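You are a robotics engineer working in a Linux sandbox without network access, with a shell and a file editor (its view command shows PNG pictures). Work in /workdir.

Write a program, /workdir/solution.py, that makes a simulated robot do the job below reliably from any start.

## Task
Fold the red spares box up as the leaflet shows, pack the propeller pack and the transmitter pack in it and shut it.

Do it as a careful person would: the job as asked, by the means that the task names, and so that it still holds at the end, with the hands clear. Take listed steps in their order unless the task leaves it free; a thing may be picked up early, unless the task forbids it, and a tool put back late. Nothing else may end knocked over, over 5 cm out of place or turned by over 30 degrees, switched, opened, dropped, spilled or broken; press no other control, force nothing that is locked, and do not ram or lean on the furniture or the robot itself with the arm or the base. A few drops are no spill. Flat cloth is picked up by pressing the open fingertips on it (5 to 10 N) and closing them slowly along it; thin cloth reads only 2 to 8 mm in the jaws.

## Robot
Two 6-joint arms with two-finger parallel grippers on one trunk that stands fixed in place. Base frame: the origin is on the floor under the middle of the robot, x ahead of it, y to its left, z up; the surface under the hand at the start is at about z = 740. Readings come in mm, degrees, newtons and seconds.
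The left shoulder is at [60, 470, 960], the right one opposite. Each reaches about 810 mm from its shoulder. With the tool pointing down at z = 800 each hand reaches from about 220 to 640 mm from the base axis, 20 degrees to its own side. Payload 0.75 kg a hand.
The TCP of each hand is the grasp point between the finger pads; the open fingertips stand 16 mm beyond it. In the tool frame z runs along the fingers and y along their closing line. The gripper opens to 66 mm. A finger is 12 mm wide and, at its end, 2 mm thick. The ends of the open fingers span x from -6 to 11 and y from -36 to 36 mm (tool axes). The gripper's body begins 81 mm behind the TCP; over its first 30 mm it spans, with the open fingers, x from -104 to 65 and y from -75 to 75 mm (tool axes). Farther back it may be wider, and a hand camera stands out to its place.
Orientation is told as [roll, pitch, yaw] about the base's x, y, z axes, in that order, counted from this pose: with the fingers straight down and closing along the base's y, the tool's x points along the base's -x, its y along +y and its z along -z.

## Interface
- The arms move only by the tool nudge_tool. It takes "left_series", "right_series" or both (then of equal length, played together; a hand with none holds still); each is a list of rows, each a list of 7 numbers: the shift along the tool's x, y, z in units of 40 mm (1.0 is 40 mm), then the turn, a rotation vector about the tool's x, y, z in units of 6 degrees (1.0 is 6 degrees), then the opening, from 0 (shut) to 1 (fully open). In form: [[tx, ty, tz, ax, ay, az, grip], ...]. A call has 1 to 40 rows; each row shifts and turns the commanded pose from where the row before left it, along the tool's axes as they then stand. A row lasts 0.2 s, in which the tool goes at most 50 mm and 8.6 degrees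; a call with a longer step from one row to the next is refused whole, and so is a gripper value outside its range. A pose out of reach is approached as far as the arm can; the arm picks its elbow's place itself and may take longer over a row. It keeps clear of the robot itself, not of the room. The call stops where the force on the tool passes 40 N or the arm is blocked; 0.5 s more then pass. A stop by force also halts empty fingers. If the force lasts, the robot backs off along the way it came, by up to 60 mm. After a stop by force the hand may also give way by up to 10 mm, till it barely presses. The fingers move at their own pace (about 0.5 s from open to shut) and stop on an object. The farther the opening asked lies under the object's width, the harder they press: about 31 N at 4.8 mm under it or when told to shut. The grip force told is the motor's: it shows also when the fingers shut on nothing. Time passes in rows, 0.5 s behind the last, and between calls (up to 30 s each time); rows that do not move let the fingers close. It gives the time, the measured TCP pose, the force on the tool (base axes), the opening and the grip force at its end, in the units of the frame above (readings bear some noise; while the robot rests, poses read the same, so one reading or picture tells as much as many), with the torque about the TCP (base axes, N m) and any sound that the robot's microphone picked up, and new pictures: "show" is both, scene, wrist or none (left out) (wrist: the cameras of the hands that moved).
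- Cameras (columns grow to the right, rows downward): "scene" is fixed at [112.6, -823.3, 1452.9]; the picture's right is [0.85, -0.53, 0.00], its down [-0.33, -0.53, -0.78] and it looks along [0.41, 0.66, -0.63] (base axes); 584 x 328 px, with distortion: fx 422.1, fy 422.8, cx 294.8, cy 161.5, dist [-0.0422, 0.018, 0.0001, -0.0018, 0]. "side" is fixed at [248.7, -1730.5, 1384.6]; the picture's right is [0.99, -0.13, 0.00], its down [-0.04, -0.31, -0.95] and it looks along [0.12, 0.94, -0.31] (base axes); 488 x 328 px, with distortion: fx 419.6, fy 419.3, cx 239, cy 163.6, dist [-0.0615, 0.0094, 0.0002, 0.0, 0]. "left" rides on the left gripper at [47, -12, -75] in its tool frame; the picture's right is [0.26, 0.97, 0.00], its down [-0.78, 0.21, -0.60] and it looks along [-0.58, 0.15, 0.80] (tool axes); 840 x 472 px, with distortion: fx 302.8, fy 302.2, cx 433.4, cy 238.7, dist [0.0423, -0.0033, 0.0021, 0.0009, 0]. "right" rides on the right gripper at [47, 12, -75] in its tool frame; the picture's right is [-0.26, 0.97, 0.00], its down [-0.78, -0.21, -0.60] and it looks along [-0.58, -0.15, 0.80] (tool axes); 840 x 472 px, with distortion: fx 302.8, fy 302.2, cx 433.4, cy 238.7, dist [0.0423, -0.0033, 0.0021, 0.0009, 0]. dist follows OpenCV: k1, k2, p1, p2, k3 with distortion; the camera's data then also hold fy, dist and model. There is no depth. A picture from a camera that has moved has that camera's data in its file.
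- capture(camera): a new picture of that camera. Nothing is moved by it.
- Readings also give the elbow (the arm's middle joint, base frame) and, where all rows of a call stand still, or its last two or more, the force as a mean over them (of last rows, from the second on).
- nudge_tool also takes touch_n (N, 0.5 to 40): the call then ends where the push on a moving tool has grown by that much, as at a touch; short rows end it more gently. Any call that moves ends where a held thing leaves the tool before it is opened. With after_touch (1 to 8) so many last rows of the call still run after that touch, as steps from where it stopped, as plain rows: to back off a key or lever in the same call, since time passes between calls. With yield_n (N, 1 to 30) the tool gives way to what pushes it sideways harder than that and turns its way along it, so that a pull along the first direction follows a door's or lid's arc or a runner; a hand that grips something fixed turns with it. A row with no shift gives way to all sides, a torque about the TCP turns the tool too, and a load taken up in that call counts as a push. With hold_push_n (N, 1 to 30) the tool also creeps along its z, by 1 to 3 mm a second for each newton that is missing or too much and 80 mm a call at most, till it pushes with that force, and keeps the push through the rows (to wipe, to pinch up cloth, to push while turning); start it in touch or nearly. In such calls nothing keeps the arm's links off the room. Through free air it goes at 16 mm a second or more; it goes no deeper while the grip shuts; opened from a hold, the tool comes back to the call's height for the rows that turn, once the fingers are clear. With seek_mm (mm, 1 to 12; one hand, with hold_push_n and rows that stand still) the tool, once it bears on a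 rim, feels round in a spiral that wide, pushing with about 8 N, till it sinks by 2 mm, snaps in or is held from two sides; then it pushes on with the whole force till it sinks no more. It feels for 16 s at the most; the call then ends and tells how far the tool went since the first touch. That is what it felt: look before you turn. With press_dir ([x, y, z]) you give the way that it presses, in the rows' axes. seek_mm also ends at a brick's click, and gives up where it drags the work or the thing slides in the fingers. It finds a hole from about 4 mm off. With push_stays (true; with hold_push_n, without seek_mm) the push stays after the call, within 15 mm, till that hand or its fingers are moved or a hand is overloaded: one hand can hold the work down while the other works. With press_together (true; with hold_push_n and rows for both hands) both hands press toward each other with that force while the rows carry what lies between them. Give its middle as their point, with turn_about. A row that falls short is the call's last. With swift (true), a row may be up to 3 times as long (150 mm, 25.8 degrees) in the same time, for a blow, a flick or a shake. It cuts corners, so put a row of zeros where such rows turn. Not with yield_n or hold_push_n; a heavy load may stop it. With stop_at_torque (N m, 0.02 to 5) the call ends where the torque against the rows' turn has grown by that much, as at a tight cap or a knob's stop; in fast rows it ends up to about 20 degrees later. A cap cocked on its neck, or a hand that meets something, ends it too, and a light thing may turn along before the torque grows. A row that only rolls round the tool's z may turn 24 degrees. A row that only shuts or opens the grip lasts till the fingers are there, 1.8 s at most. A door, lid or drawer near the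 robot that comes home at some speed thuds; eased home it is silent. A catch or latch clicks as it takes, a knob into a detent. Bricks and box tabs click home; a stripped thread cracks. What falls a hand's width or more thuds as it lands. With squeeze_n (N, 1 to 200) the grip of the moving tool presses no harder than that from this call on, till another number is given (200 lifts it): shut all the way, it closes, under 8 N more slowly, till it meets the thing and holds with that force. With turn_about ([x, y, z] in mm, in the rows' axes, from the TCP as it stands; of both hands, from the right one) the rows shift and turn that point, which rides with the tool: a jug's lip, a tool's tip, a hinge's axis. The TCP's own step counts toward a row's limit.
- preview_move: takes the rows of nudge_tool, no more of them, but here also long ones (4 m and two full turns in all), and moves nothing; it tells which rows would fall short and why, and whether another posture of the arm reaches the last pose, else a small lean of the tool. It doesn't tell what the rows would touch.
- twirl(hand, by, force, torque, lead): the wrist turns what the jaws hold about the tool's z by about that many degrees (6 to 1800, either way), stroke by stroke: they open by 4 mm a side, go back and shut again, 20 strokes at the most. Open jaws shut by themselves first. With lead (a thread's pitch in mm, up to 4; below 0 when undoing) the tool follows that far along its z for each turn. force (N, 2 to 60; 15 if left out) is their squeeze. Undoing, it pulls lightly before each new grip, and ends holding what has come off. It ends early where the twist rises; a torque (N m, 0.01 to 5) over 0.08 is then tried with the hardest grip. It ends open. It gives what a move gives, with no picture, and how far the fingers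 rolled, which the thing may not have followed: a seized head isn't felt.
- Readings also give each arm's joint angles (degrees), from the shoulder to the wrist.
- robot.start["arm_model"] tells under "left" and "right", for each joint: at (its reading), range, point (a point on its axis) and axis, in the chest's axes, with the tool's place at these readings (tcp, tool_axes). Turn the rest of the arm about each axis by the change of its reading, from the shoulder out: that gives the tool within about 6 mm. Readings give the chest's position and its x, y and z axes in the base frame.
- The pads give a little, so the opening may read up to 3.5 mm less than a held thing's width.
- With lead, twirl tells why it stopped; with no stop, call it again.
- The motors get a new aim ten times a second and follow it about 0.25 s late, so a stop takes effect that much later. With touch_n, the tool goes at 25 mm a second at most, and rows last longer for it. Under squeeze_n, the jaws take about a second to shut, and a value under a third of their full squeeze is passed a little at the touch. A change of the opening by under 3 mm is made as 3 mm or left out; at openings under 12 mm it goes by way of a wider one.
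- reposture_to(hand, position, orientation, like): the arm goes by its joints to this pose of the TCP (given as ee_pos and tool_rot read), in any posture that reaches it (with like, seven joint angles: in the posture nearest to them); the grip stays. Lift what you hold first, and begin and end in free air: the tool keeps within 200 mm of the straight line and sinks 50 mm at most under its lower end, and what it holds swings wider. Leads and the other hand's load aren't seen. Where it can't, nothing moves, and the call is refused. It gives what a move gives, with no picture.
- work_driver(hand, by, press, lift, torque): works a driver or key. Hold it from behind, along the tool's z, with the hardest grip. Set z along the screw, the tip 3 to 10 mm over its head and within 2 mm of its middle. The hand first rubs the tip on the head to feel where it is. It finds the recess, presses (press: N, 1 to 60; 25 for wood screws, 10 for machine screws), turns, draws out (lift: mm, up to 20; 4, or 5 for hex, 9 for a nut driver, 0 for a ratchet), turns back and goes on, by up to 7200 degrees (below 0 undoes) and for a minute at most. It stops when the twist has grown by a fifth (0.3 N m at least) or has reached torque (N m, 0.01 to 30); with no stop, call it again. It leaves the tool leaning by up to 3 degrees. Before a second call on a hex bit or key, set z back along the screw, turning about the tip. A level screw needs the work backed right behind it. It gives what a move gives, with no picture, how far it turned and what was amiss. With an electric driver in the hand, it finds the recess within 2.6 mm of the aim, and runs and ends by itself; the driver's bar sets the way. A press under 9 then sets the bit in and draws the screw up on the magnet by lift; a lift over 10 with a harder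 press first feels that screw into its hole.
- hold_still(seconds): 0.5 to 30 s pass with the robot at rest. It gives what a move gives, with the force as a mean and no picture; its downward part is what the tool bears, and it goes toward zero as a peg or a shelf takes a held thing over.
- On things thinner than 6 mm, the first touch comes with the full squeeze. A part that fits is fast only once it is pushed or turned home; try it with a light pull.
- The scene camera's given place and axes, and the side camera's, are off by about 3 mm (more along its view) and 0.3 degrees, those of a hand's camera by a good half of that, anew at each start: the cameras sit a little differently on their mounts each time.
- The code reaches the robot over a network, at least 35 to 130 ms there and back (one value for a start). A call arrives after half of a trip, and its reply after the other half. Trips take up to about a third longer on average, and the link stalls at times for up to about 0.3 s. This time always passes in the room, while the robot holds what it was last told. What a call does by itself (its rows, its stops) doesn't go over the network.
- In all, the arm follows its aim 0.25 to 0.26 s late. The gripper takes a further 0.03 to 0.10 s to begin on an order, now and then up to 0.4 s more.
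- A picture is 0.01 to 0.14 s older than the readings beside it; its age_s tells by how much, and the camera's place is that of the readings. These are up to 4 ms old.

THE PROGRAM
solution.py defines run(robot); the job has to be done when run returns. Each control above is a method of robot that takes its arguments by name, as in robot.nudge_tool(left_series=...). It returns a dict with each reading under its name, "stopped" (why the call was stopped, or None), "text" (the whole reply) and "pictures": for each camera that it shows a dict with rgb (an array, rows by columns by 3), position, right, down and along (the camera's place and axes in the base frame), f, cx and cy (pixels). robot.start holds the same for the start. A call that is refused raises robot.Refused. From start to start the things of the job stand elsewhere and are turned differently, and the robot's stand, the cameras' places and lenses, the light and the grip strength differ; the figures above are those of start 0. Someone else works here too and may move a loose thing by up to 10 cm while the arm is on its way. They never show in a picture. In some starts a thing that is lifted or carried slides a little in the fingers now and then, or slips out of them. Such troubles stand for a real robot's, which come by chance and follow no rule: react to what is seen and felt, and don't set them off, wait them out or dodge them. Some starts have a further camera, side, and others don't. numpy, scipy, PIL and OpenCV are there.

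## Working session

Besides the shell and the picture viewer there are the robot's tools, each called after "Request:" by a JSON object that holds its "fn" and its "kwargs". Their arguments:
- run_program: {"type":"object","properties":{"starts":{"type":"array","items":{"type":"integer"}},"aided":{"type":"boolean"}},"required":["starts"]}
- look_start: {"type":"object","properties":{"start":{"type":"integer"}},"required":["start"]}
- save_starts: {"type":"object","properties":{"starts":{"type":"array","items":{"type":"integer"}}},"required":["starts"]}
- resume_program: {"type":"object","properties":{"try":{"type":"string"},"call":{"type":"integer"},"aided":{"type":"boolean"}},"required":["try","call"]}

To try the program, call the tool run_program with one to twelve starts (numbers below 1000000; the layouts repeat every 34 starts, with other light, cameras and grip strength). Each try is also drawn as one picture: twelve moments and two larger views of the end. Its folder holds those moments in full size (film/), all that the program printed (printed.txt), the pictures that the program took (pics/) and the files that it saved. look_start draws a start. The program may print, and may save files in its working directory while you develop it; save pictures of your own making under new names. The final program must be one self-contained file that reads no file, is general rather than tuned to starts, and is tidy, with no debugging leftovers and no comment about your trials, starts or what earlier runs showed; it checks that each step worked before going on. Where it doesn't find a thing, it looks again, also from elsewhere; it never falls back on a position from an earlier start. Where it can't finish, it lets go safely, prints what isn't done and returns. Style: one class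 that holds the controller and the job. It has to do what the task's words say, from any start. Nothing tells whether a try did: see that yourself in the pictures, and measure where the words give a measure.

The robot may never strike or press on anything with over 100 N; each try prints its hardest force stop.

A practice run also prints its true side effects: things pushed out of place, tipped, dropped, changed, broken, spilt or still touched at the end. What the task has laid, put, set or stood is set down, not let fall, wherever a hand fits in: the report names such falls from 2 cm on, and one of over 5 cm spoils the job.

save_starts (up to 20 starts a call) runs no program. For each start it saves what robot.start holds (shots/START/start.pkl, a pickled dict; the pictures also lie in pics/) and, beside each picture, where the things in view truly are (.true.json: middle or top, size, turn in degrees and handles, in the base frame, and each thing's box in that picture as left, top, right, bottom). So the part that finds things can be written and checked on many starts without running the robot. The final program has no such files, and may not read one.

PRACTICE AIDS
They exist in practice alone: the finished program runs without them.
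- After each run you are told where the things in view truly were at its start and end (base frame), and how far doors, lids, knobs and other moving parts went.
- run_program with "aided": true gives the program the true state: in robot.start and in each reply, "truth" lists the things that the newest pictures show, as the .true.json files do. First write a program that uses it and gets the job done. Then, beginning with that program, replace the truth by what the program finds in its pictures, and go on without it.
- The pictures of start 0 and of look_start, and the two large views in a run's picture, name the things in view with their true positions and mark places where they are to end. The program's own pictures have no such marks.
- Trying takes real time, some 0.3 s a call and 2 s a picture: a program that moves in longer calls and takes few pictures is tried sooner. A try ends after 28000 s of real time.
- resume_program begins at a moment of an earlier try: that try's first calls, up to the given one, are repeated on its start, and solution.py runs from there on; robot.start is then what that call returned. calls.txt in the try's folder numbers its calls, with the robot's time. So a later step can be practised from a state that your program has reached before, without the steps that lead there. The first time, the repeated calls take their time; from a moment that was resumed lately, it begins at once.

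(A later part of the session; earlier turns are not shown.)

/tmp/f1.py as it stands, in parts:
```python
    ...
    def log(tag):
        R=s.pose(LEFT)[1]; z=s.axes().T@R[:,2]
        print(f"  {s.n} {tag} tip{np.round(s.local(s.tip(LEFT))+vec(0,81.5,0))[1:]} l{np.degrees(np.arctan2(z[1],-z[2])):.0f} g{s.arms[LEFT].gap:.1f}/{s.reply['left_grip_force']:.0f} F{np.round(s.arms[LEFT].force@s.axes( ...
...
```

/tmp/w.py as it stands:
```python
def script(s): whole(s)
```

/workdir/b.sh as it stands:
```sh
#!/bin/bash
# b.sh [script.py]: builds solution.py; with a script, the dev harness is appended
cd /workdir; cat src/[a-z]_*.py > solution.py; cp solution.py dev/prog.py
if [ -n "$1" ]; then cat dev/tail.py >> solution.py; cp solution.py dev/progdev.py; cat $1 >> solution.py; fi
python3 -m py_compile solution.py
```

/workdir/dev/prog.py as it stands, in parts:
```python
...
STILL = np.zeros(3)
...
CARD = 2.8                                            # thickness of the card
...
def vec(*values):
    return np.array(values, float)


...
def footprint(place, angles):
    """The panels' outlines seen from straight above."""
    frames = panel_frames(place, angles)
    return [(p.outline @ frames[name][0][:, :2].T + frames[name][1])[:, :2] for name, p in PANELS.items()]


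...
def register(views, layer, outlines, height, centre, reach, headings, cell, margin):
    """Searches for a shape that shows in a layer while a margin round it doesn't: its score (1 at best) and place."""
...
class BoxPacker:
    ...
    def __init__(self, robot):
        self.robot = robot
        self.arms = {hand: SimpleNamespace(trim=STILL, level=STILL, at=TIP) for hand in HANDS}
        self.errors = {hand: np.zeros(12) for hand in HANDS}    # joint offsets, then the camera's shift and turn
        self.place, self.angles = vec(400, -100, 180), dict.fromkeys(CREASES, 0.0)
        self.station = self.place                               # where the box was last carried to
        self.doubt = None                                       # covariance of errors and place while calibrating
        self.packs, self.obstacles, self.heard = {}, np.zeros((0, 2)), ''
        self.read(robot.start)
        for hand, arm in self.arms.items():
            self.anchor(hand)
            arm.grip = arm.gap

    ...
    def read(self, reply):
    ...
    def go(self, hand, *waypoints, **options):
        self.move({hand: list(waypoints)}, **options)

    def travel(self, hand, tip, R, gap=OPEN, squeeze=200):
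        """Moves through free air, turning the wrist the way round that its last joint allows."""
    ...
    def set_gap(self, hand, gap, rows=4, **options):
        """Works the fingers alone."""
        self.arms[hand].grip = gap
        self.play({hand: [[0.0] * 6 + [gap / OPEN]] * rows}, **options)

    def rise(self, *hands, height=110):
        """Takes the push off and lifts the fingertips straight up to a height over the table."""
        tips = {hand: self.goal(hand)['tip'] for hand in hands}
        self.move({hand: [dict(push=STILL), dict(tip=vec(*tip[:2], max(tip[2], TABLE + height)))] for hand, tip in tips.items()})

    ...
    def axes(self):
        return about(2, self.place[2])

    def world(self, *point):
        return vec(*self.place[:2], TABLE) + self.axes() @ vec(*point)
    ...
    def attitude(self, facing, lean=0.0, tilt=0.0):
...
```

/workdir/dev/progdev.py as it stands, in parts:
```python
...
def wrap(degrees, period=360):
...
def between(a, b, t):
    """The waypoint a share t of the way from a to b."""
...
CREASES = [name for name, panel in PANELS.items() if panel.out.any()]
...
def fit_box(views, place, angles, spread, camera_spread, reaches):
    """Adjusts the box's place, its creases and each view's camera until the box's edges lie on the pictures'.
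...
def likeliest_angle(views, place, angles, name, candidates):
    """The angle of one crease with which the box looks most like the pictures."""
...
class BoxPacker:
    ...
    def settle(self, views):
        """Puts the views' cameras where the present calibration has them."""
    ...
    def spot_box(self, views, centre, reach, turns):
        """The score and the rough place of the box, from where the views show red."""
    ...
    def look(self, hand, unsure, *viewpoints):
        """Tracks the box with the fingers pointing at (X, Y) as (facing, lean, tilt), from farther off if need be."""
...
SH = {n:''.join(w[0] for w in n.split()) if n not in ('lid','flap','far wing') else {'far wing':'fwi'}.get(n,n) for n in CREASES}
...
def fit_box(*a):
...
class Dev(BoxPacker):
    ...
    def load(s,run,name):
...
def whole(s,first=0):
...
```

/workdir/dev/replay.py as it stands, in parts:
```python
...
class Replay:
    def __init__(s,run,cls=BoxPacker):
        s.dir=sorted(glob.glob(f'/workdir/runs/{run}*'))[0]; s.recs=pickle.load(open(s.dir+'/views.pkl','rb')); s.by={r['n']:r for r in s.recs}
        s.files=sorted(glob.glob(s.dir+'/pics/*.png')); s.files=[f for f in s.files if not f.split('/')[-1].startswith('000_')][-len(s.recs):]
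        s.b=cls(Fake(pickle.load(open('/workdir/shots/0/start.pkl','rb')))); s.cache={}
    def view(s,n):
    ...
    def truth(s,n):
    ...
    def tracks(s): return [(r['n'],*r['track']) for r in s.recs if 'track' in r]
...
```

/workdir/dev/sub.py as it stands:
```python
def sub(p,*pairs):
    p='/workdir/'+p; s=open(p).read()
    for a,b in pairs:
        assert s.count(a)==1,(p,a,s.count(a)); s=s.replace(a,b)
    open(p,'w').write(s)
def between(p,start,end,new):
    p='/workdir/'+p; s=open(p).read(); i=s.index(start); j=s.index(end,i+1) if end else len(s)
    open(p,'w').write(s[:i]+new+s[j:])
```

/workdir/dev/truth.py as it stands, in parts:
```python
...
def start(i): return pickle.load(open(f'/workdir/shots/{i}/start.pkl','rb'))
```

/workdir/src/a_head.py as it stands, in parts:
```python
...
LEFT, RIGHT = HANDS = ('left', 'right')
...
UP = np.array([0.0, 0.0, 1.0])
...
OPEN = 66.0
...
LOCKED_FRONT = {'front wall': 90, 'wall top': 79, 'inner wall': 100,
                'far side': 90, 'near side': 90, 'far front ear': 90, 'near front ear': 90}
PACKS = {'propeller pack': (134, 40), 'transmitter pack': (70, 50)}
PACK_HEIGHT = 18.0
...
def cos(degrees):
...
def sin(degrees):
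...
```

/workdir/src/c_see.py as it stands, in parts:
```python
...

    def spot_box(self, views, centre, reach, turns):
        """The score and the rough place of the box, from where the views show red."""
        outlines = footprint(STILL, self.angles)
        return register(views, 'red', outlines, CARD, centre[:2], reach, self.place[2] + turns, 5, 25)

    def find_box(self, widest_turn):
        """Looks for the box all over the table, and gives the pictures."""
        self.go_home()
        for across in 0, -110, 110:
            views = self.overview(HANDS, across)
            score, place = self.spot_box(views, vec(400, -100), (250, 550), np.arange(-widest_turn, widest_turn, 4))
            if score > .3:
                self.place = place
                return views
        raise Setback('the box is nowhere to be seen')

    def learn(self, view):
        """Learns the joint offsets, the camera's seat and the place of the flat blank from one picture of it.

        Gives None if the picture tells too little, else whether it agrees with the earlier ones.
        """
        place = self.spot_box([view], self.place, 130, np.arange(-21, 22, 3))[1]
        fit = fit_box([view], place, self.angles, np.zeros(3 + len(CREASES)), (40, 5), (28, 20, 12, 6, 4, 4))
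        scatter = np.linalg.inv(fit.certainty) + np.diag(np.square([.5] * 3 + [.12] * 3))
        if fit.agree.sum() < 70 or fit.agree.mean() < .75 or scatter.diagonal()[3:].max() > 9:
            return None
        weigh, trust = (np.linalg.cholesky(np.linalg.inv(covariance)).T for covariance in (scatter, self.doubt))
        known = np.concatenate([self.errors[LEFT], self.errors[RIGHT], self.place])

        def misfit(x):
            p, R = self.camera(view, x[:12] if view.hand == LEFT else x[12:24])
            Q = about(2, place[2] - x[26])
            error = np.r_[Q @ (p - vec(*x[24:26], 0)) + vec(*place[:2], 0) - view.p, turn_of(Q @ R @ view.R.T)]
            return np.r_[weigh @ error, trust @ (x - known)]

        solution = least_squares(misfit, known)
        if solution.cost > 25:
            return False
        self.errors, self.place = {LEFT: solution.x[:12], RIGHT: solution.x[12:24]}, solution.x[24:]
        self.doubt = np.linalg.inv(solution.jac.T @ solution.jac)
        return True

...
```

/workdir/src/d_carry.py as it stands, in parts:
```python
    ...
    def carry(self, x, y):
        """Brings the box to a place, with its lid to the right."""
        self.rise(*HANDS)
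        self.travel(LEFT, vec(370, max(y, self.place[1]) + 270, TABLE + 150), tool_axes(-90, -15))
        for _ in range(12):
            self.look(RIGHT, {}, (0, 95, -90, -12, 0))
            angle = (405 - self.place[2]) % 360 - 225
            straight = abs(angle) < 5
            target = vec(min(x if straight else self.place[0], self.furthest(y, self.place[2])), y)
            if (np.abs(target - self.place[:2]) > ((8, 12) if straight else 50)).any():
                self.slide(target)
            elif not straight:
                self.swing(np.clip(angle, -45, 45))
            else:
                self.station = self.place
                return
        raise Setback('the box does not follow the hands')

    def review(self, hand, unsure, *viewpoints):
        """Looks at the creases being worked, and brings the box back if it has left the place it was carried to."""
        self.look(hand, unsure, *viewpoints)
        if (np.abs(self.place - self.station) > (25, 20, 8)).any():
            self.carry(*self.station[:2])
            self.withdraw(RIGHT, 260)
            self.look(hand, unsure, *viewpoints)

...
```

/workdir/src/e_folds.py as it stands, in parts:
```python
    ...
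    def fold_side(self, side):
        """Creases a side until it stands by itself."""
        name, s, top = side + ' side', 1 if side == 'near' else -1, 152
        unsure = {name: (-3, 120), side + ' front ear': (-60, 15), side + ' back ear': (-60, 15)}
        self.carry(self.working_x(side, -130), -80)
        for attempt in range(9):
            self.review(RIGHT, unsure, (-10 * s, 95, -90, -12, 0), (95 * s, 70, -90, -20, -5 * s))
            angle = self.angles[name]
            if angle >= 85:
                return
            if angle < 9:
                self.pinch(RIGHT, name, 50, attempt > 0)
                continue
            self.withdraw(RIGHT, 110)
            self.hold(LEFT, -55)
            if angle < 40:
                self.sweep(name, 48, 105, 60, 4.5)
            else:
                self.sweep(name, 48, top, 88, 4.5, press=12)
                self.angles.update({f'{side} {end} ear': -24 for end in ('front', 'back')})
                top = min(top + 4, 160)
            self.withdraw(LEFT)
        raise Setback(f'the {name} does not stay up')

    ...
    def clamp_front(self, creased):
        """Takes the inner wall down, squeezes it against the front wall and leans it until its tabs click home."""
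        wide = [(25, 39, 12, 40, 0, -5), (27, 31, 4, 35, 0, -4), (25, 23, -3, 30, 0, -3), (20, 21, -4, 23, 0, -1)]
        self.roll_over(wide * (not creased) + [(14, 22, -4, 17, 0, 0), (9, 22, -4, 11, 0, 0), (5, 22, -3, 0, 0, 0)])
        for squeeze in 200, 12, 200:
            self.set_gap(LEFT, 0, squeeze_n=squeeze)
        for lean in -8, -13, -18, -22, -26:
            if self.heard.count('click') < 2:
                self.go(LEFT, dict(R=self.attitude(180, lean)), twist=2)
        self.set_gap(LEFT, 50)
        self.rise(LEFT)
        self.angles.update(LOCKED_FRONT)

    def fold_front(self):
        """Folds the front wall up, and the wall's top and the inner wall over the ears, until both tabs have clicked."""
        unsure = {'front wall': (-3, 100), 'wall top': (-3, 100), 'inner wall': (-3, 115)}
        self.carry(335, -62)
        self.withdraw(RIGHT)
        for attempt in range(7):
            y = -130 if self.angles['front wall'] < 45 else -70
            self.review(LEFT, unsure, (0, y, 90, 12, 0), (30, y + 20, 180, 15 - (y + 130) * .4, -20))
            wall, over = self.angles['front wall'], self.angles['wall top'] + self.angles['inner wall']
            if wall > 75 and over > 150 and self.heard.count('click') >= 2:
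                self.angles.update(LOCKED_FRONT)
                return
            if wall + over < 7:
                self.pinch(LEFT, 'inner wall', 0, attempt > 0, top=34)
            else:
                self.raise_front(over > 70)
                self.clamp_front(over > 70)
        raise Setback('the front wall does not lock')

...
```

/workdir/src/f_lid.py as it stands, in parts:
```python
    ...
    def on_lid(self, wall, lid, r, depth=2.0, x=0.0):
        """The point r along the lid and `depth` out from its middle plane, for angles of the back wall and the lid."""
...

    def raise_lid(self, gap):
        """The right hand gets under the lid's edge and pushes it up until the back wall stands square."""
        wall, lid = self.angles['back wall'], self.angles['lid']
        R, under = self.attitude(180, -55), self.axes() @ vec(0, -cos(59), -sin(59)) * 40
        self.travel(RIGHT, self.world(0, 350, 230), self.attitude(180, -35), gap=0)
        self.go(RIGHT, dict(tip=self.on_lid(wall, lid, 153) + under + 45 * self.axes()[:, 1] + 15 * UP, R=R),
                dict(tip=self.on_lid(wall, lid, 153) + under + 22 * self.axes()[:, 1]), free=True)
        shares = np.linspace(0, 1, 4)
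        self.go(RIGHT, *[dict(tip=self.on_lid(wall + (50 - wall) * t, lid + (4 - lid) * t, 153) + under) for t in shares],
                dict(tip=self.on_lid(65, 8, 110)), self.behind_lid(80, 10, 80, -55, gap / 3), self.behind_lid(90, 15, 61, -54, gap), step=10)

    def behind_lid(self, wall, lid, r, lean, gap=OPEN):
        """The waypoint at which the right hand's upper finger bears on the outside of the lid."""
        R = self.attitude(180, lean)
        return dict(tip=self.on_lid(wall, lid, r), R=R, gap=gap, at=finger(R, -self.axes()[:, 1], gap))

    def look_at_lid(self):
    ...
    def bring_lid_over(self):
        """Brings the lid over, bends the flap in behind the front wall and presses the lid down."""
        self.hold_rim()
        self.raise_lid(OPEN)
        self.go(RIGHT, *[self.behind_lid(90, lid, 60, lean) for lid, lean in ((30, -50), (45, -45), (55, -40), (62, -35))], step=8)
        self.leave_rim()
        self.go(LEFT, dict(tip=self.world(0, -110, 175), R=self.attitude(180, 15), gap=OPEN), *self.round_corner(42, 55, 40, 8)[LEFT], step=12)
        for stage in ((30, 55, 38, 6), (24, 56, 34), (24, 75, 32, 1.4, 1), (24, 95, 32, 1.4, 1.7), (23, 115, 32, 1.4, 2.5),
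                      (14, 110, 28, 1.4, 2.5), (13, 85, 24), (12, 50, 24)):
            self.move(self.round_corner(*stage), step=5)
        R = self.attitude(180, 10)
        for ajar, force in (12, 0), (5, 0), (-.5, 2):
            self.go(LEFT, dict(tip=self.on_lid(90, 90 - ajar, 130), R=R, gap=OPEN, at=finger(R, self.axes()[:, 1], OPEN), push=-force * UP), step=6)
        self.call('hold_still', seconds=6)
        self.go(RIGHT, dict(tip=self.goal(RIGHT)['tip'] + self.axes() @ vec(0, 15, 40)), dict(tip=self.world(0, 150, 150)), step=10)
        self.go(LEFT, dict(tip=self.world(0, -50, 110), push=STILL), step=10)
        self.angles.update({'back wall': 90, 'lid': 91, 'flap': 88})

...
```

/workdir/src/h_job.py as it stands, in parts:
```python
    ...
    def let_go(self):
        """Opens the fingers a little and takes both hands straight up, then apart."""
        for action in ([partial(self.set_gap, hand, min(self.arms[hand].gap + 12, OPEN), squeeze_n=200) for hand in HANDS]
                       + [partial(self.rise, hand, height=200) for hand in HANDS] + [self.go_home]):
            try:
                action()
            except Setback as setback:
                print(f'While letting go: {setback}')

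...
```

```bash
cd /workdir; python3 - <<'E'
import sys; sys.path.insert(0,'dev')
from sub import *
between('src/c_see.py','    def track(self, views, unsure):','    def look(self','''    def refine(self, views, place, angles, unsure):
        """Fits the box to pictures from a guess of its place and creases, trying out the `unsure` creases' ranges."""
        self.settle(views)
        give = [6 if name in unsure else 1.2 for name in CREASES]
        fit = fit_box(views, place, angles, [12, 12, 4] + give, (.3, .05), (28, 16, 8))
        for _ in range(2):
            before = {**self.angles, **{name: fit.angles[name] for name in unsure}}
            angles = dict(before)
            for name, (low, high) in unsure.items():
                angles[name] = likeliest_angle(views, fit.place, angles, name, np.arange(low, high + 1, 3.0))
            fit = fit_box(views, fit.place, angles, [6, 6, 2] + give, (.8, .08), (8, 4, 4))
            if all(abs(angles[name] - before[name]) < 8 for name in unsure):
                break
        fit.merit = fit.agree.sum() / max(len(fit.agree), 60)
        return fit

    def guesses(self, views, unsure):
        """Places and creases that the box may have, the likeliest first."""
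        yield self.place, self.angles
        self.settle(views)
        found = self.spot_box(views, self.place, 130, np.arange(-48, 49, 3))[1]
        yield found, self.angles
        for share, place in product((.5, .05, .85) if unsure else (), (self.place, found)):
            yield place, {**self.angles, **{name: low + share * (high - low) for name, (low, high) in unsure.items()}}

    def track(self, views, unsure):
        """Updates the box's place from pictures, and the creases in `unsure` within their ranges; False if none fits."""
        fits = []
        for place, angles in self.guesses(views, unsure):
            fits.append(self.refine(views, place, angles, unsure))
            if fits[-1].merit > .8:
                break
        best = max(fits, key=lambda fit: fit.merit)
        if best.merit < .68:
            return False
        self.place = best.place
        self.angles.update({name: float(np.clip(best.angles[name], *unsure[name])) for name in unsure})
        return True

''')
E
./b.sh /tmp/w.py
cat > /tmp/tr.py <<'E'
import sys,time; sys.path.insert(0,'/workdir/dev')
from replay import *
import progdev
class B(BoxPacker):
    def refine(s,*a):
        f=super().refine(*a); s.log.append(f); return f
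def test(run,lo=0,hi=9999,every=1):
    R=Replay(run,B); b=R.b
    for n,ns,un in R.tracks()[::every]:
        if not lo<=n<=hi: continue
        vs=[R.view(k) for k in ns]; r=R.by[n]; b.errors=r['errors']; b.place=r['place'].copy(); b.angles=dict(r['angles']); b.log=[]
        t=time.process_time(); ok=b.track(vs,un); tp,ta=R.truth(n); e=b.place-tp; e[2]=wrap(e[2])
        print(run,n,ok,f'{time.process_time()-t:.1f}s',e,' '.join(f'{SH[c]}={b.angles[c]:.0f}/{ta[c]:.0f}' for c in un),'|',' '.join(f'{f.merit:.2f}({np.linalg.norm((f.place-tp)[:2]):.0f})' for f in b.log),flush=True)
        R.cache.clear()
if __name__=='__main__':
    a=sys.argv; test(a[1],*map(int,a[2:]))
E
python3 /tmp/tr.py 063_start3
```

```text
063_start3 402 True 2.3s [7.7 1.  1. ] fw=3/-0 wt=-2/1 iw=9/12 | 0.86(8)
063_start3 428 False 0.4s [ 5.7 -3.   1. ]  | 0.52(5) 0.62(18)
063_start3 435 False 0.4s [ 3.  15.   1.2]  | 0.60(19) 0.60(19)
063_start3 441 True 10.9s [5.3 1.7 1.1] fw=51/49 wt=46/53 iw=46/40 | 0.62(17) 0.69(6) 0.89(6)
063_start3 471 True 7.2s [5.7 1.9 1. ] fw=51/50 wt=48/53 iw=49/42 | 0.63(33) 0.57(19) 0.85(6)
063_start3 475 False 0.4s [ 3.1 33.3  0.8]  | 0.57(30) 0.57(30)
063_start3 482 False 0.4s [-2.  31.5  1.2]  | 0.53(28) 0.53(29)
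063_start3 484 False 0.4s [-2.  31.5  1.2]  | 0.57(30) 0.57(31)
063_start3 490 True 9.3s [5.5 1.1 1.1] fw=50/49 wt=50/53 iw=46/42 | 0.55(20) 0.69(6) 0.84(6)
063_start3 519 True 9.5s [7.3 2.9 0.5] fw=29/26 wt=42/51 iw=55/46 | 0.63(42) 0.61(42) 0.86(8)
063_start3 548 False 40.3s [ 5.4 88.1  1.6] fw=90/22 wt=79/53 iw=100/47 | 0.49(40) 0.49(40) 0.47(37) 0.55(31) 0.32(48) 0.38(31) 0.52(40) 0.50(40)
063_start3 552 False 38.2s [ 5.4 88.1  1.6] fw=90/22 wt=79/53 iw=100/47 | 0.09(94) 0.39(42) 0.09(94) 0.53(28) 0.10(102) 0.38(28) 0.09(94) 0.39(42)
```

```bash
cd /workdir; python3 - <<'E'
import sys; sys.path.insert(0,'dev')
from sub import *
between('src/c_see.py','    def guesses(self','    def track(self','''    def guesses(self, views, unsure):
        """Places and creases that the box may have, the likeliest first."""
        others = [{name: low + share * (high - low) for name, (low, high) in unsure.items()} for share in (.5, .05, .85)]
        for change in [{}] + others * bool(unsure):
            angles = {**self.angles, **change}
            yield self.place, angles
            self.settle(views)
            yield self.spot_box(views, angles, self.place, 130, np.arange(-48, 49, 3))[1], angles

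''')
sub('src/c_see.py',('''    def spot_box(self, views, centre, reach, turns):
        """The score and the rough place of the box, from where the views show red."""
        outlines = footprint(STILL, self.angles)
        return register(views, 'red', outlines, CARD, centre[:2], reach, self.place[2] + turns, 5, 25)
''','''    def spot_box(self, views, angles, centre, reach, turns):
        """The score and the rough place of the box with these creases, from where the views show red."""
        return register(views, 'red', footprint(STILL, angles), CARD, centre[:2], reach, self.place[2] + turns, 5, 25)
'''),('self.spot_box(views, vec(400, -100)','self.spot_box(views, self.angles, vec(400, -100)'),('self.spot_box([view], self.place','self.spot_box([view], self.angles, self.place'))
E
./b.sh /tmp/w.py; (python3 /tmp/tr.py 063_start3 540 > /tmp/t1.txt; for s in 3 11 25; do python3 /tmp/tr.py 060_start$s; done > /tmp/t2.txt) & (for s in 0 31 20; do python3 /tmp/tr.py 060_start$s; done > /tmp/t3.txt); wait; cat /tmp/t1.txt; cat /tmp/t2.txt /tmp/t3.txt | awk -F'|' '{n=split($2,a," "); if(n>1||$0~/False/) print}' | cut -c1-200; cat /tmp/t2.txt /tmp/t3.txt | wc -l
```

```text
Still running in the background as job /tmp/bash_jobs.1000/9d4b58b2f970 (pid 8651).
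```

```bash
cd /workdir; cat /tmp/t1.txt; cat /tmp/t2.txt /tmp/t3.txt | awk -F'|' '{n=split($2,a," "); if(n>1||$0~/False/) print}' | cut -c1-200; cat /tmp/t2.txt /tmp/t3.txt | wc -l; ps aux | grep tr.py | head -3
```

```text
063_start3 548 True 36.6s [5.7 4.5 0.7] fw=25/22 wt=84/53 iw=12/47 | 0.49(40) 0.49(40) 0.47(37) 0.77(6) 0.32(48) 0.79(7) 0.52(40) 0.50(40)
063_start3 552 True 18.3s [6.8 1.2 0.8] fw=23/22 wt=46/53 iw=54/47 | 0.09(94) 0.39(42) 0.09(94) 0.82(7)
060_start3 473 True 9.6s [6.4 0.7 1. ] fw=45/41 wt=7/34 iw=94/70 | 0.63(22) 0.87(6)
060_start3 496 True 9.6s [6.2 0.9 0.6] fw=17/13 wt=0/26 iw=93/70 | 0.54(51) 0.88(6)
060_start3 500 True 0.3s [ 4.6 -5.9  1.4]  | 0.76(8) 0.12(84)
060_start3 507 True 0.3s [ 5.2 -5.9  1.3]  | 0.74(8) 0.15(85)
060_start3 521 True 0.4s [ 4.5 -6.   1.1]  | 0.73(7) 0.14(84)
060_start3 535 True 0.4s [ 4.5 -6.3  1.5]  | 0.73(8) 0.16(88)
060_start3 549 True 0.4s [ 5.2 -6.1  1.4]  | 0.72(8) 0.13(85)
060_start3 563 True 0.3s [ 4.8 -5.4  0.9]  | 0.75(7) 0.12(87)
060_start3 570 True 0.3s [ 5.7 -6.7  1.2]  | 0.72(9) 0.12(84)
060_start3 697 False 0.4s [5.8 0.4 0.5]  | 0.66(10) 0.13(111)
060_start3 699 False 0.4s [5.8 0.4 0.5]  | 0.68(11) 0.51(49)
060_start3 724 False 0.3s [7.  4.  0.5]  | 0.52(5) 0.09(126)
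060_start3 731 False 0.3s [5.  1.  0.7]  | 0.52(5) 0.10(112)
060_start3 733 False 0.3s [5.  1.  0.7]  | 0.68(11) 0.53(49)
060_start3 758 False 0.4s [5.  3.  0.7]  | 0.62(10) 0.12(114)
060_start3 760 True 0.3s [ 6.5 -9.   0.4]  | 0.68(11) 0.51(47)
060_start11 416 True 0.3s [-1.7 10.2 -0.2]  | 0.72(10) 0.72(11)
060_start11 466 False 0.4s [  -4.7 -321.4    4.3]  | 0.20(309) 0.08(201)
060_start11 468 False 0.4s [  -4.7 -321.4    4.3]  | 0.11(318) 0.10(215)
060_start11 493 False 0.4s [-11.    2.    4.3]  | 0.61(34) 0.64(38)
060_start11 500 False 0.4s [ 19.  -30.   -8.5]  | 0.34(25) 0.65(6)
060_start25 85 False 0.3s [4.7 4.5 0.5]  | 0.00(15) 0.00(174)
060_start25 99 False 0.4s [-11.1  -0.3   5. ]  | 0.12(51) 0.44(94)
060_start25 106 False 0.3s [-6.   9.   0.4]  | 0.02(30) 0.57(108)
060_start25 113 False 0.3s [2.  6.  0.6]  | 0.00(6) 0.00(177)
060_start25 157 False 0.4s [3.  5.9 0.6]  | 0.22(56) 0.42(97)
060_start25 161 False 25.0s [2.9 5.8 0.7] fs=0/0 ffe=0/0 fbe=0/0 | 0.02(29) 0.19(137) 0.01(15) 0.26(158) 0.02(29) 0.24(159) 0.01(9) 0.07(75)
060_start25 178 False 26.8s [11.2  5.1  0.6] fs=12/14 ffe=0/0 fbe=-1/0 | 0.16(55) 0.18(112) 0.15(48) 0.15(124) 0.20(54) 0.22(101) 0.15(58) 0.19(109)
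060_start25 193 False 27.7s [3.9 6.5 1.1] fs=50/51 ffe=0/0 fbe=-1/0 | 0.17(55) 0.14(118) 0.14(50) 0.15(124) 0.10(46) 0.21(96) 0.15(55) 0.20(112)
060_start25 211 False 26.8s [4.7 5.1 1.4] fs=90/92 ffe=-24/-33 fbe=-24/-33 | 0.17(60) 0.20(115) 0.14(51) 0.15(126) 0.20(60) 0.19(109) 0.16(51) 0.20(115)
060_start25 215 False 0.4s [2.7 5.7 0.2]  | 0.19(49) 0.31(107)
060_start25 229 False 0.3s [0.5 3.7 1. ]  | 0.03(9) 0.36(106)
060_start25 236 False 0.3s [0.  5.  2.3]  | 0.45(13) 0.36(58)
060_start25 240 False 19.9s [2.5 7.5 0.7] ns=0/0 nfe=0/0 nbe=0/0 | 0.05(13) 0.20(105) 0.05(38) 0.24(102) 0.05(17) 0.20(102) 0.05(39) 0.13(95)
060_start25 264 False 0.4s [-2.4  3.8  0.9]  | 0.20(39) 0.32(94)
060_start25 268 False 18.2s [1.7 7.6 0.6] ns=0/11 nfe=-0/0 nbe=0/1 | 0.05(11) 0.16(168) 0.07(25) 0.12(181) 0.08(24) 0.13(168) 0.07(16) 0.14(176)
060_start25 283 False 13.1s [-10.6   4.3  -5.1] ns=50/39 nfe=1/0 nbe=-1/1 | 0.13(33) 0.25(122) 0.13(33) 0.26(119) 0.13(33) 0.26(119) 0.13(33) 0.23(121)
060_start25 298 False 21.5s [2.1 5.5 0.1] ns=50/52 nfe=-0/0 nbe=1/1 | 0.09(17) 0.09(39) 0.09(14) 0.06(191) 0.09(18) 0.09(54) 0.08(18) 0.07(189)
060_start25 316 False 0.3s [-23.8  -2.   -2.3]  | 0.18(47) 0.27(160)
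060_start25 330 False 0.4s [ 1.6 12.3  0. ]  | 0.20(40) 0.25(86)
060_start25 337 False 0.3s [-3.   8.   0.8]  | 0.12(7) 0.39(94)
060_start25 341 False 24.3s [2.7 7.5 0.3] ns=52/77 nfe=-0/-7 nbe=1/-7 | 0.04(9) 0.06(147) 0.04(9) 0.06(148) 0.04(9) 0.06(148) 0.04(9) 0.03(161)
060_start25 358 False 19.0s [3.3 5.1 0.4] ns=90/94 nfe=-24/-40 nbe=-24/-40 | 0.05(13) 0.00(158) 0.05(13) 0.16(140) 0.05(13) 0.16(140) 0.05(13) 0.00(158)
060_start25 362 False 0.4s [3.4 6.7 0.9]  | 0.29(46) 0.09(141)
060_start25 369 False 0.4s [-6.  10.   0.8]  | 0.06(51) 0.10(177)
060_start25 375 False 39.2s [1.8 6.5 0.8] fbe=-32/-32 nbe=-38/-40 | 0.31(59) 0.09(175) 0.18(48) 0.12(161) 0.12(27) 0.09(175) 0.30(59) 0.12(161)
060_start25 400 False 39.3s [2.8 7.8 1.7] fbe=86/86 nbe=86/87 | 0.03(6) 0.03(181) 0.03(50) 0.03(174) 0.05(13) 0.03(179) 0.03(6) 0.03(181)
060_start25 406 False 0.5s [1.5 5.2 0.5]  | 0.00(5) 0.09(187)
060_start25 413 False 0.4s [0.  6.  0.5]  | 0.22(9) 0.31(66)
060_start25 419 False 17.8s [1.2 5.1 0.3] ffe=-32/-32 nfe=-38/-40 | 0.05(7) 0.20(100) 0.06(8) 0.20(98) 0.06(9) 0.20(100) 0.06(13) 0.20(98)
060_start25 444 False 20.1s [ 3.3  5.2 -0.7] ffe=86/85 nfe=86/86 | 0.05(11) 0.17(140) 0.05(10) 0.17(140) 0.06(9) 0.17(140) 0.04(13) 0.17(140)
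060_start25 450 False 0.3s [1.9 5.7 0.3]  | 0.00(6) 0.37(56)
060_start25 457 False 0.4s [-1.   1.   0.3]  | 0.34(6) 0.38(58)
060_start25 463 False 36.2s [1.8 4.7 0.6] fw=0/0 wt=0/0 iw=0/-0 | 0.03(28) 0.09(123) 0.01(8) 0.02(138) 0.03(28) 0.09(122) 0.04(27) 0.04(165)
060_start25 481 False 37.4s [ 3.5 12.3  0.6] fw=2/-0 wt=-2/1 iw=12/13 | 0.04(34) 0.07(210) 0.01(23) 0.03(141) 0.04(32) 0.07(210) 0.03(31) 0.05(182)
060_start25 504 False 31.7s [ 4.4 -5.9 -0.2] fw=90/52 wt=79/33 iw=100/72 | 0.04(28) 0.16(113) 0.04(29) 0.07(94) 0.03(30) 0.13(110) 0.04(31) 0.15(120)
060_start25 527 False 41.6s [-3.6 52.6  0.4] fw=90/13 wt=79/26 iw=100/72 | 0.05(39) 0.09(213) 0.02(80) 0.08(213) 0.03(39) 0.09(209) 0.06(43) 0.09(213)
060_start25 531 False 0.4s [3.4 5.2 0.4]  | 0.60(18) 0.12(85)
060_start25 538 False 0.4s [-1.2  1.7  1.6]  | 0.61(21) 0.17(90)
060_start25 544 False 40.5s [2.5 5.5 1.1] fw=17/16 wt=3/26 iw=92/72 | 0.05(29) 0.04(105) 0.06(22) 0.09(142) 0.02(8) 0.05(36) 0.02(11) 0.06(150)
060_start25 567 False 36.9s [2.6 6.8 0.9] fw=90/15 wt=79/26 iw=100/71 | 0.02(17) 0.08(168) 0.03(31) 0.08(149) 0.02(20) 0.06(80) 0.02(18) 0.08(150)
060_start25 590 False 35.0s [2.4 4.8 0.9] fw=90/15 wt=79/26 iw=100/71 | 0.03(10) 0.08(159) 0.03(3) 0.07(150) 0.03(13) 0.22(196) 0.04(14) 0.09(159)
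060_start25 613 False 37.5s [1.8 3.4 0.8] fw=90/15 wt=79/26 iw=100/71 | 0.06(36) 0.12(128) 0.06(33) 0.07(75) 0.06(34) 0.10(108) 0.05(34) 0.11(126)
060_start25 636 False 34.0s [3.1 5.7 0.7] fw=90/15 wt=79/26 iw=100/71 | 0.04(8) 0.07(133) 0.02(9) 0.06(133) 0.03(2) 0.05(199) 0.03(7) 0.07(133)
060_start25 659 False 39.6s [ 0.8 15.8  0.4] fw=90/13 wt=79/28 iw=100/70 | 0.06(36) 0.09(205) 0.02(37) 0.07(214) 0.03(36) 0.08(194) 0.06(45) 0.07(203)
060_start25 688 False 0.4s [1.2 3.7 0.5]  | 0.43(32) 0.11(99)
060_start25 694 False 35.0s [1.5 5.  0.8] fw=90/14 wt=79/28 iw=100/70 | 0.08(22) 0.16(120) 0.06(14) 0.15(86) 0.07(11) 0.07(72) 0.07(43) 0.16(122)
060_start25 717 False 34.0s [0.9 4.7 0.5] fw=90/14 wt=79/28 iw=100/70 | 0.07(34) 0.17(125) 0.03(26) 0.16(108) 0.03(30) 0.09(61) 0.03(22) 0.17(123)
060_start25 740 False 41.3s [1.  3.5 0.5] fw=90/14 wt=79/28 iw=100/70 | 0.04(21) 0.08(121) 0.03(7) 0.10(113) 0.07(27) 0.12(110) 0.03(20) 0.07(120)
060_start25 763 False 34.2s [4.1 7.4 0.4] fw=90/14 wt=79/28 iw=100/70 | 0.17(26) 0.09(85) 0.07(8) 0.11(109) 0.08(27) 0.08(96) 0.12(18) 0.09(85)
060_start25 786 False 51.0s [ 1.5 14.   1.2] fw=90/13 wt=79/29 iw=100/70 | 0.18(18) 0.21(79) 0.16(29) 0.16(77) 0.17(22) 0.17(77) 0.18(18) 0.21(79)
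060_start25 809 False 48.1s [ 1.1 13.3  1. ] fw=90/13 wt=79/29 iw=100/70 | 0.31(44) 0.22(219) 0.24(29) 0.22(121) 0.30(44) 0.31(44) 0.31(44) 0.15(157)
060_start0 83 False 0.3s [-10.   7.  -0.]  | 0.10(26) 0.37(124)
060_start0 97 False 0.4s [-28.    3.4 -14. ]  | 0.21(82) 0.39(92)
060_start0 111 False 0.3s [-5.2  4.9 -3. ]  | 0.02(5) 0.25(119)
060_start0 118 False 0.4s [-6.   5.  -0.7]  | 0.13(34) 0.48(111)
060_start0 162 False 0.3s [-0.5 -1.5  0.2]  | 0.07(17) 0.53(160)
060_start0 166 False 28.6s [-0.5 -2.2  0.2] fs=0/0 ffe=0/0 fbe=0/0 | 0.04(5) 0.24(126) 0.03(5) 0.24(128) 0.03(13) 0.15(166) 0.02(9) 0.12(155)
060_start0 182 False 24.2s [11.5  1.1  1.1] fs=12/11 ffe=0/0 fbe=-0/0 | 0.24(61) 0.15(102) 0.22(63) 0.09(117) 0.23(64) 0.07(103) 0.23(63) 0.10(137)
060_start0 197 False 27.6s [ 1.1 -1.1  1.1] fs=50/50 ffe=0/0 fbe=-1/0 | 0.05(36) 0.29(153) 0.01(3) 0.26(155) 0.02(10) 0.27(155) 0.01(1) 0.28(165)
060_start0 215 False 27.0s [ 0.5 -1.7  0.1] fs=90/92 ffe=-24/-34 fbe=-24/-34 | 0.03(13) 0.26(197) 0.03(4) 0.07(145) 0.07(23) 0.03(137) 0.04(4) 0.04(136)
060_start0 219 False 0.4s [-1.2 -1.2 -0.9]  | 0.00(2) 0.13(163)
060_start0 226 False 0.4s [ 3.  -1.   1.1]  | 0.16(27) 0.22(86)
060_start0 230 False 16.3s [-1.  -0.9 -0.2] ns=0/0 nfe=0/0 nbe=0/0 | 0.22(8) 0.22(113) 0.22(8) 0.19(114) 0.22(8) 0.22(112) 0.22(8) 0.26(125)
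060_start0 247 False 12.5s [-6.  -2.1 -0.2] ns=12/12 nfe=-0/0 nbe=-0/0 | 0.14(60) 0.10(135) 0.13(60) 0.17(136) 0.13(60) 0.10(134) 0.14(60) 0.22(128)
060_start0 262 False 14.7s [-4.6 -2.3 -1.3] ns=50/49 nfe=-0/0 nbe=0/0 | 0.16(94) 0.18(125) 0.18(97) 0.15(133) 0.18(97) 0.12(134) 0.16(94) 0.19(127)
060_start0 279 False 9.6s [-2.5 -1.  -0.9] ns=90/89 nfe=-24/-22 nbe=-24/-22 | 0.07(44) 0.22(128) 0.07(30) 0.22(128) 0.07(30) 0.22(128) 0.07(30) 0.22(128)
060_start0 283 False 0.3s [-1.  -1.9 -0.5]  | 0.00(2) 0.10(102)
060_start0 303 False 40.5s [-0.5 -0.8  0.1] fbe=-34/-34 nbe=-21/-22 | 0.11(18) 0.08(111) 0.54(38) 0.07(108) 0.53(38) 0.09(104) 0.54(38) 0.08(110)
060_start0 328 False 38.9s [0.2 0.7 1.2] fbe=86/85 nbe=86/87 | 0.13(15) 0.08(79) 0.13(15) 0.08(80) 0.46(42) 0.20(52) 0.13(15) 0.08(79)
060_start0 341 False 0.3s [-6.  -3.   0.3]  | 0.28(74) 0.05(95)
060_start0 347 False 39.8s [-0.6 -2.5  0.2] ffe=-33/-34 nfe=-22/-22 | 0.02(3) 0.01(136) 0.02(3) 0.05(52) 0.02(11) 0.01(124) 0.02(3) 0.05(52)
060_start0 372 False 18.0s [ 1.1 -1.8 -1. ] ffe=86/85 nfe=86/86 | 0.03(23) 0.25(80) 0.07(55) 0.25(80) 0.03(12) 0.25(80) 0.05(8) 0.25(80)
060_start0 378 False 0.4s [ 1.8 -2.4 -0.6]  | 0.67(8) 0.36(39)
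060_start0 385 False 0.3s [ -6.  -11.    0.7]  | 0.12(15) 0.22(128)
060_start0 391 False 24.6s [ 0.2 -2.5 -0.5] fw=0/0 wt=0/0 iw=0/-0 | 0.04(10) 0.08(114) 0.04(1) 0.13(128) 0.05(5) 0.08(114) 0.04(13) 0.16(146)
060_start0 414 True 0.4s [44.2 -6.6  1.1]  | 0.45(29) 0.85(45)
060_start0 427 False 30.2s [ 0.1 -2.7  0.4] fw=3/0 wt=-2/1 iw=-2/9 | 0.13(25) 0.11(149) 0.03(13) 0.14(171) 0.02(40) 0.11(149) 0.13(26) 0.14(171)
060_start0 445 False 38.9s [-1.8  7.2 -0.7] fw=3/-0 wt=1/1 iw=12/15 | 0.11(21) 0.15(75) 0.18(52) 0.15(93) 0.15(15) 0.14(78) 0.16(56) 0.20(101)
060_start0 468 False 36.2s [  5.1 -20.4  -1.3] fw=90/52 wt=79/33 iw=100/70 | 0.30(51) 0.30(52) 0.28(52) 0.28(52) 0.25(49) 0.30(52) 0.30(51) 0.30(51)
060_start0 491 False 34.9s [-13.   45.7  -0.3] fw=90/18 wt=79/33 iw=100/70 | 0.07(55) 0.09(113) 0.11(50) 0.11(128) 0.06(51) 0.11(137) 0.09(54) 0.10(115)
060_start0 507 False 41.8s [-6.5 50.4 -0.2] fw=90/28 wt=79/31 iw=100/54 | 0.07(71) 0.18(179) 0.06(69) 0.17(149) 0.10(54) 0.26(175) 0.07(64) 0.19(179)
060_start0 523 False 38.3s [-1.4 34.9 -0.5] fw=90/28 wt=79/30 iw=100/54 | 0.09(49) 0.19(123) 0.10(51) 0.19(123) 0.10(44) 0.08(97) 0.09(51) 0.19(123)
060_start0 539 False 39.4s [-3.6 38.4 -0.5] fw=90/29 wt=79/33 iw=100/54 | 0.15(52) 0.02(130) 0.14(59) 0.04(103) 0.11(33) 0.04(155) 0.16(54) 0.02(121)
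060_start0 555 False 43.5s [-2.2 37.8  0.4] fw=90/27 wt=79/30 iw=100/54 | 0.21(52) 0.08(127) 0.09(58) 0.08(104) 0.15(21) 0.13(59) 0.22(64) 0.17(124)
060_start0 559 False 39.5s [-2.2 37.8  0.4] fw=90/27 wt=79/30 iw=100/54 | 0.13(55) 0.06(182) 0.16(49) 0.09(188) 0.16(51) 0.17(149) 0.13(52) 0.08(181)
060_start0 563 False 0.4s [-1.4 -1.   0.3]  | 0.09(10) 0.19(150)
060_start0 570 False 0.5s [-1.9 -1.7 -0.4]  | 0.15(9) 0.34(175)
060_start0 576 False 43.6s [-1.4 -2.8  0.3] fw=24/25 wt=97/30 iw=114/54 | 0.06(39) 0.05(124) 0.06(14) 0.09(122) 0.04(12) 0.04(97) 0.00(3) 0.08(123)
060_start0 599 False 41.0s [-0.8 -2.7 -0. ] fw=90/20 wt=79/30 iw=100/56 | 0.00(3) 0.02(130) 0.01(13) 0.07(127) 0.01(21) 0.06(114) 0.00(3) 0.06(130)
060_start0 628 False 0.4s [-2.3 -2.5 -0. ]  | 0.07(5) 0.20(121)
060_start0 630 False 0.4s [-2.3 -2.5 -0. ]  | 0.06(7) 0.09(155)
060_start0 636 False 42.3s [ -1.4 -10.2  -0. ] fw=90/18 wt=79/30 iw=100/57 | 0.02(17) 0.08(83) 0.00(15) 0.03(60) 0.11(33) 0.05(13) 0.02(8) 0.07(83)
060_start0 660 False 47.3s [-1.8 -2.8 -0.1] fw=90/20 wt=79/30 iw=100/58 | 0.03(1) 0.21(116) 0.03(2) 0.19(116) 0.04(1) 0.19(116) 0.01(14) 0.21(116)
060_start0 683 False 44.2s [-1.8 -2.2 -0.1] fw=90/20 wt=79/30 iw=100/58 | 0.18(10) 0.15(81) 0.12(15) 0.17(67) 0.21(11) 0.12(31) 0.17(10) 0.18(75)
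060_start0 706 False 46.7s [-2.2 -3.6 -0.1] fw=90/20 wt=79/30 iw=100/58 | 0.17(11) 0.16(76) 0.18(2) 0.15(76) 0.17(16) 0.11(37) 0.18(10) 0.15(76)
060_start0 730 False 48.8s [-1.  -1.6 -0.1] fw=90/19 wt=79/30 iw=100/58 | 0.11(26) 0.23(145) 0.08(25) 0.23(112) 0.11(27) 0.19(145) 0.09(24) 0.23(115)
060_start0 753 False 36.6s [-2.5 -3.2 -0.1] fw=90/19 wt=79/30 iw=100/58 | 0.11(12) 0.09(118) 0.11(12) 0.12(120) 0.16(14) 0.11(121) 0.11(12) 0.11(129)
060_start0 777 False 44.7s [-1.8 -2.1 -0.2] fw=90/19 wt=79/30 iw=100/58 | 0.13(26) 0.13(93) 0.15(23) 0.12(57) 0.18(4) 0.06(109) 0.16(20) 0.16(81)
060_start0 800 False 46.6s [-1.6 -2.2 -0.2] fw=90/19 wt=79/30 iw=100/58 | 0.11(18) 0.15(88) 0.09(28) 0.06(95) 0.16(13) 0.07(122) 0.10(6) 0.09(107)
060_start0 823 False 41.7s [-1.1 -2.8 -0.3] fw=90/19 wt=79/30 iw=100/58 | 0.15(25) 0.06(136) 0.10(22) 0.15(68) 0.15(14) 0.08(111) 0.14(23) 0.07(103)
060_start0 852 False 0.4s [-2.2 -2.3 -0.3]  | 0.09(7) 0.20(116)
060_start0 854 False 0.5s [-2.2 -2.3 -0.3]  | 0.12(50) 0.28(204)
193
agent     9015  0.0  0.0   4320  2644 ?        S    06:04   0:00 grep tr.py
```

```bash
cd /workdir; pkill -f tr.py; ls runs/060_start25/pics | wc -l; ls runs/060_start25/pics | head -5;  ls runs/060_start25/pics | tail -4; python3 -c "
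import pickle
for r in '060_start25','060_start3','060_start0':
    v=pickle.load(open(f'runs/{r}/views.pkl','rb')); print(len(v),[x['n'] for x in v[:3]],v[-1]['n'], list(v[0]['pic']))"; ls runs/060_start3/pics | wc -l; grep -h "060_start3\|060_start11" /tmp/t2.txt | awk -F'|' '{split($2,a,"("); printf "%s ", a[1]}'
```

```text
340
000_left.json
000_left.png
000_right.json
000_right.png
000_scene.json
980_left.json
980_left.png
982_left.json
982_left.png
166 [4, 6, 8] 1323 ['position', 'right', 'down', 'along', 'f', 'cx', 'cy', 'fy', 'dist', 'model', 'age_s']
131 [4, 6, 8] 775 ['position', 'right', 'down', 'along', 'f', 'cx', 'cy', 'fy', 'dist', 'model', 'age_s']
145 [4, 6, 8] 1044 ['position', 'right', 'down', 'along', 'f', 'cx', 'cy', 'fy', 'dist', 'model', 'age_s']
270
 0.89  0.98  0.99  0.99  0.99  0.99  0.98  1.00  0.99  0.97  0.98  1.00  0.99  0.99  1.00  0.99  0.99  1.00  1.00  0.99  0.96  0.94  0.96  0.99  1.00  0.94  0.82  0.93  0.92  0.85  0.63  0.54  0.76  0.74  0.73  0.73  0.72  0.75  0.72  0.83  0.93  0.92  0.93  0.93  0.66  0.68  0.52  0.52  0.68  0.62  0.68  1.00  1.00  0.99  0.99  0.99  0.99  0.99  0.98  0.99  1.00  1.00  1.00  0.97  0.98  1.00  0.99  1.00  1.00  1.00  0.99  0.98  1.00  0.97  0.98  0.97  0.97  0.84  0.92  0.72  0.92  0.92  0.20  0.11  0.61  0.34 
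```

```bash
cd /workdir; python3 - <<'E'
import sys; sys.path.insert(0,'dev')
from sub import *
sub('dev/replay.py',("s.files=sorted(glob.glob(s.dir+'/pics/*.png'));","s.files=sorted(glob.glob(s.dir+'/pics/*.png'),key=lambda f:int(f.split('/')[-1].split('_')[0]));"))
E
sed -n '/== 6 at/,$p' runs/060_start11/o.txt | cut -c1-190 | head -24
```

```text
== 6 at call 375 t=860.0 cpu=84
 see 379 r  160/162 [371.9  20.4 182. ] e[-2.1  5.4  1. ] 
 see 386 r  142/162 [339.3 -53.9 181.5] e[-1.7  5.1  0.5] nbe=84/80 fbe=85/78
 see 392 l  314/344 [339.6 -54.9 181.4] e[-1.4  4.1  0.4] fw=3/0 wt=-2/0 iw=-2/-0 nbe=84/80 fbe=85/78
   ! 405 Fl [-6.8 16.9 27.7] ['pinch', 'tip_up', 'go']
   ! STOP 406 stopped in row 2 (left hand): the force on the tool passed its limit at 42 N (the readings are from after the  ['fold_front', 'pinch', 'pinch', 'go', 'move']
Setback in "fold and lock the front wall": stopped in row 2 (left hand): the force on the tool passed its limit at 42 N (the readings are from after the stop); the commanded pose is now the 
   jump 410 left ['whole', 'persist', 'let_go', 'go_home']
   jump 411 right ['whole', 'persist', 'let_go', 'go_home']
 see 416 r  135/164 [340.  -60.7 181.4] e[-1.   5.3  0.4] iw=-2/11 nbe=84/80 fbe=85/78
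 see 422 l  321/353 [340.2 -61.9 181.4] e[-0.8  4.1  0.4] fw=3/-0 wt=1/1 iw=3/11 nbe=84/80 fbe=85/78
   ! 435 Fl [-8.8 19.8 28.8] ['pinch', 'tip_up', 'go']
 pinch 436 level 2.4
 see 440 l  348/373 [341.3 -73.4 181.3] e[-0.7  3.6  0.3] fw=3/-0 wt=3/1 iw=12/22 nbe=84/80 fbe=85/78
   ! STOP 456 stopped in row 6 (left hand): the force on the tool passed its limit at 40 N (the readings are from after the  ['persist', 'fold_front', 'clamp_front', 'go', 'move']
Setback in "fold and lock the front wall": stopped in row 6 (left hand): the force on the tool passed its limit at 40 N (the readings are from after the stop); the commanded pose is now the 
   jump 460 left ['whole', 'persist', 'let_go', 'go_home']
   jump 461 right ['whole', 'persist', 'let_go', 'go_home']
   ! 464 heard thud
 see 466 r FAILED 42/192 [341.3 -73.4 181.3] e[  -4.7 -321.4    4.3] t5 fw=3/51 wt=3/32 iw=12/70 nbe=84/80 fbe=85/78
 see 468 r FAILED 37/187 [341.3 -73.4 181.3] e[  -4.7 -321.4    4.3] t5 fw=3/51 wt=3/32 iw=12/70 nbe=84/80 fbe=85/78
   jump 469 left ['carry', 'look', 'find_box', 'go_home']
   jump 470 right ['carry', 'look', 'find_box', 'go_home']
Setback in "fold and lock the front wall": the box is not where or as it should be
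```

```bash
cd /workdir; python3 - <<'E'
import sys,re; sys.path.insert(0,'dev')
from sub import *
sub('src/a_head.py',("PACKS = {","SPRUNG_FRONT = {'front wall': 50, 'wall top': 50, 'inner wall': 45}\nPACKS = {"),
("        self.station = self.place                               # where the box was last carried to\n",
 "        self.station, self.arrival = None, self.place           # where the box was last sent, and where it got to\n"))
sub('src/d_carry.py',("                self.station = self.place\n","                self.station, self.arrival = (x, y), self.place\n"),
("    def review(self",'''    def bring(self, x, y):
        """Carries the box to a step's place, unless an earlier go at the step has done so."""
        if self.station != (x, y):
            self.carry(x, y)

    def review(self'''),("np.abs(self.place - self.station)","np.abs(self.place - self.arrival)"),("self.carry(*self.station[:2])","self.carry(*self.station)"))
s=open('src/e_folds.py').read(); s=s.replace('self.carry(','self.bring('); open('src/e_folds.py','w').write(s)
between('src/e_folds.py',"        for squeeze in 200, 12, 200:","    def fold_front",'''        self.set_gap(LEFT, 0, squeeze_n=200)
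        for slack in 5, 8, 11, 14:                              # tabs that catch on the floor come free with some slack
            if self.arms[LEFT].gap > 10:
                self.set_gap(LEFT, self.arms[LEFT].gap + slack, 3)
                self.set_gap(LEFT, 0)
        for lean in -8, -13, -18, -22:
            if not self.locked():
                self.go(LEFT, dict(R=self.attitude(180, lean)), twist=2)
        self.set_gap(LEFT, 50 if self.locked() else OPEN)
        self.rise(LEFT)
        self.angles.update(LOCKED_FRONT if self.locked() else SPRUNG_FRONT)

    def locked(self):
        """Whether both tabs of the inner wall have been heard to click home."""
        return self.heard.count('click') >= 2

''')
sub('src/e_folds.py',("self.heard.count('click') >= 2:","self.locked():"))
sub('src/h_job.py',('Opens the fingers a little and','Opens the fingers and'),("min(self.arms[hand].gap + 12, OPEN)","OPEN"))
between('src/f_lid.py',"    def raise_lid","    def behind_lid",'''    def raise_lid(self, gap):
        """The right hand gets under the lid, or behind it if it stands, and pushes until the back wall is square."""
        wall, lid, back = self.angles['back wall'], self.angles['lid'], self.axes()[:, 1]
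        self.travel(RIGHT, self.world(0, 350, 230), self.attitude(180, -35), gap=0)
        if wall + lid < 70:
            under = self.axes() @ vec(0, -cos(59), -sin(59)) * 40
            path = [dict(tip=self.on_lid(wall + (50 - wall) * t, lid + (4 - lid) * t, 153) + under, R=self.attitude(180, -55))
                    for t in np.linspace(0, 1, 4)]
            path += [dict(tip=self.on_lid(65, 8, 110)), self.behind_lid(80, 10, 80, -55, gap / 3)]
        else:
            path = [self.behind_lid(wall, lid, 70, -55, gap / 3)]
        first = path[0]
        self.go(RIGHT, dict(first, tip=first['tip'] + 45 * back + 15 * UP), dict(tip=first['tip'] + 22 * back), free=True)
        self.go(RIGHT, *path, self.behind_lid(90, max(lid, 15), 61, -54, gap), step=10)

''')
sub('src/f_lid.py',("        self.go(RIGHT, *[self.behind_lid(90, lid, 60, lean) for lid, lean in ((30, -50), (45, -45), (55, -40), (62, -35))], step=8)",
"""        self.go(RIGHT, *[self.behind_lid(90, lid, 60, lean) for lid, lean in ((30, -50), (45, -45), (55, -40), (62, -35))
                         if lid >= min(self.angles['lid'], 62)], step=8)"""))
E
cat > /tmp/r7.py <<'E'
def script(s):
    import os
    k=int(s.robot.start.get('start',-1)) if False else None
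    for d in glob.glob('/workdir/runs/060_start*/cp_6.pkl'):
        c=pickle.load(open(d,'rb'))
        if np.abs(c['arms'][LEFT].read[0]-s.arms[LEFT].read[0]).max()<.6 and np.abs(c['arms'][RIGHT].read[0]-s.arms[RIGHT].read[0]).max()<.6: break
    else: print('no checkpoint'); return
    print(d); vars(s).update(c); s.station=None; s.arrival=s.place; whole(s,7)
E
./b.sh /tmp/w.py
```

```text
Traceback (most recent call last):
  File "<stdin>", line 3, in <module>
  File "/workdir/dev/sub.py", line 4, in sub
    assert s.count(a)==1,(p,a,s.count(a)); s=s.replace(a,b)
           ^^^^^^^^^^^^^
AssertionError: ('/workdir/src/a_head.py', '        self.station = self.place                               # where the box was last carried to\n', 0)
```

```bash
cd /workdir; grep -n "station" src/*.py | cat -A | cut -c1-150
```

```text
src/b_arms.py:9:        self.station = self.place                               # where the box was last carried to$
src/d_carry.py:70:                self.station = self.place$
src/d_carry.py:77:        if (np.abs(self.place - self.station) > (25, 20, 8)).any():$
src/d_carry.py:78:            self.carry(*self.station[:2])$
```

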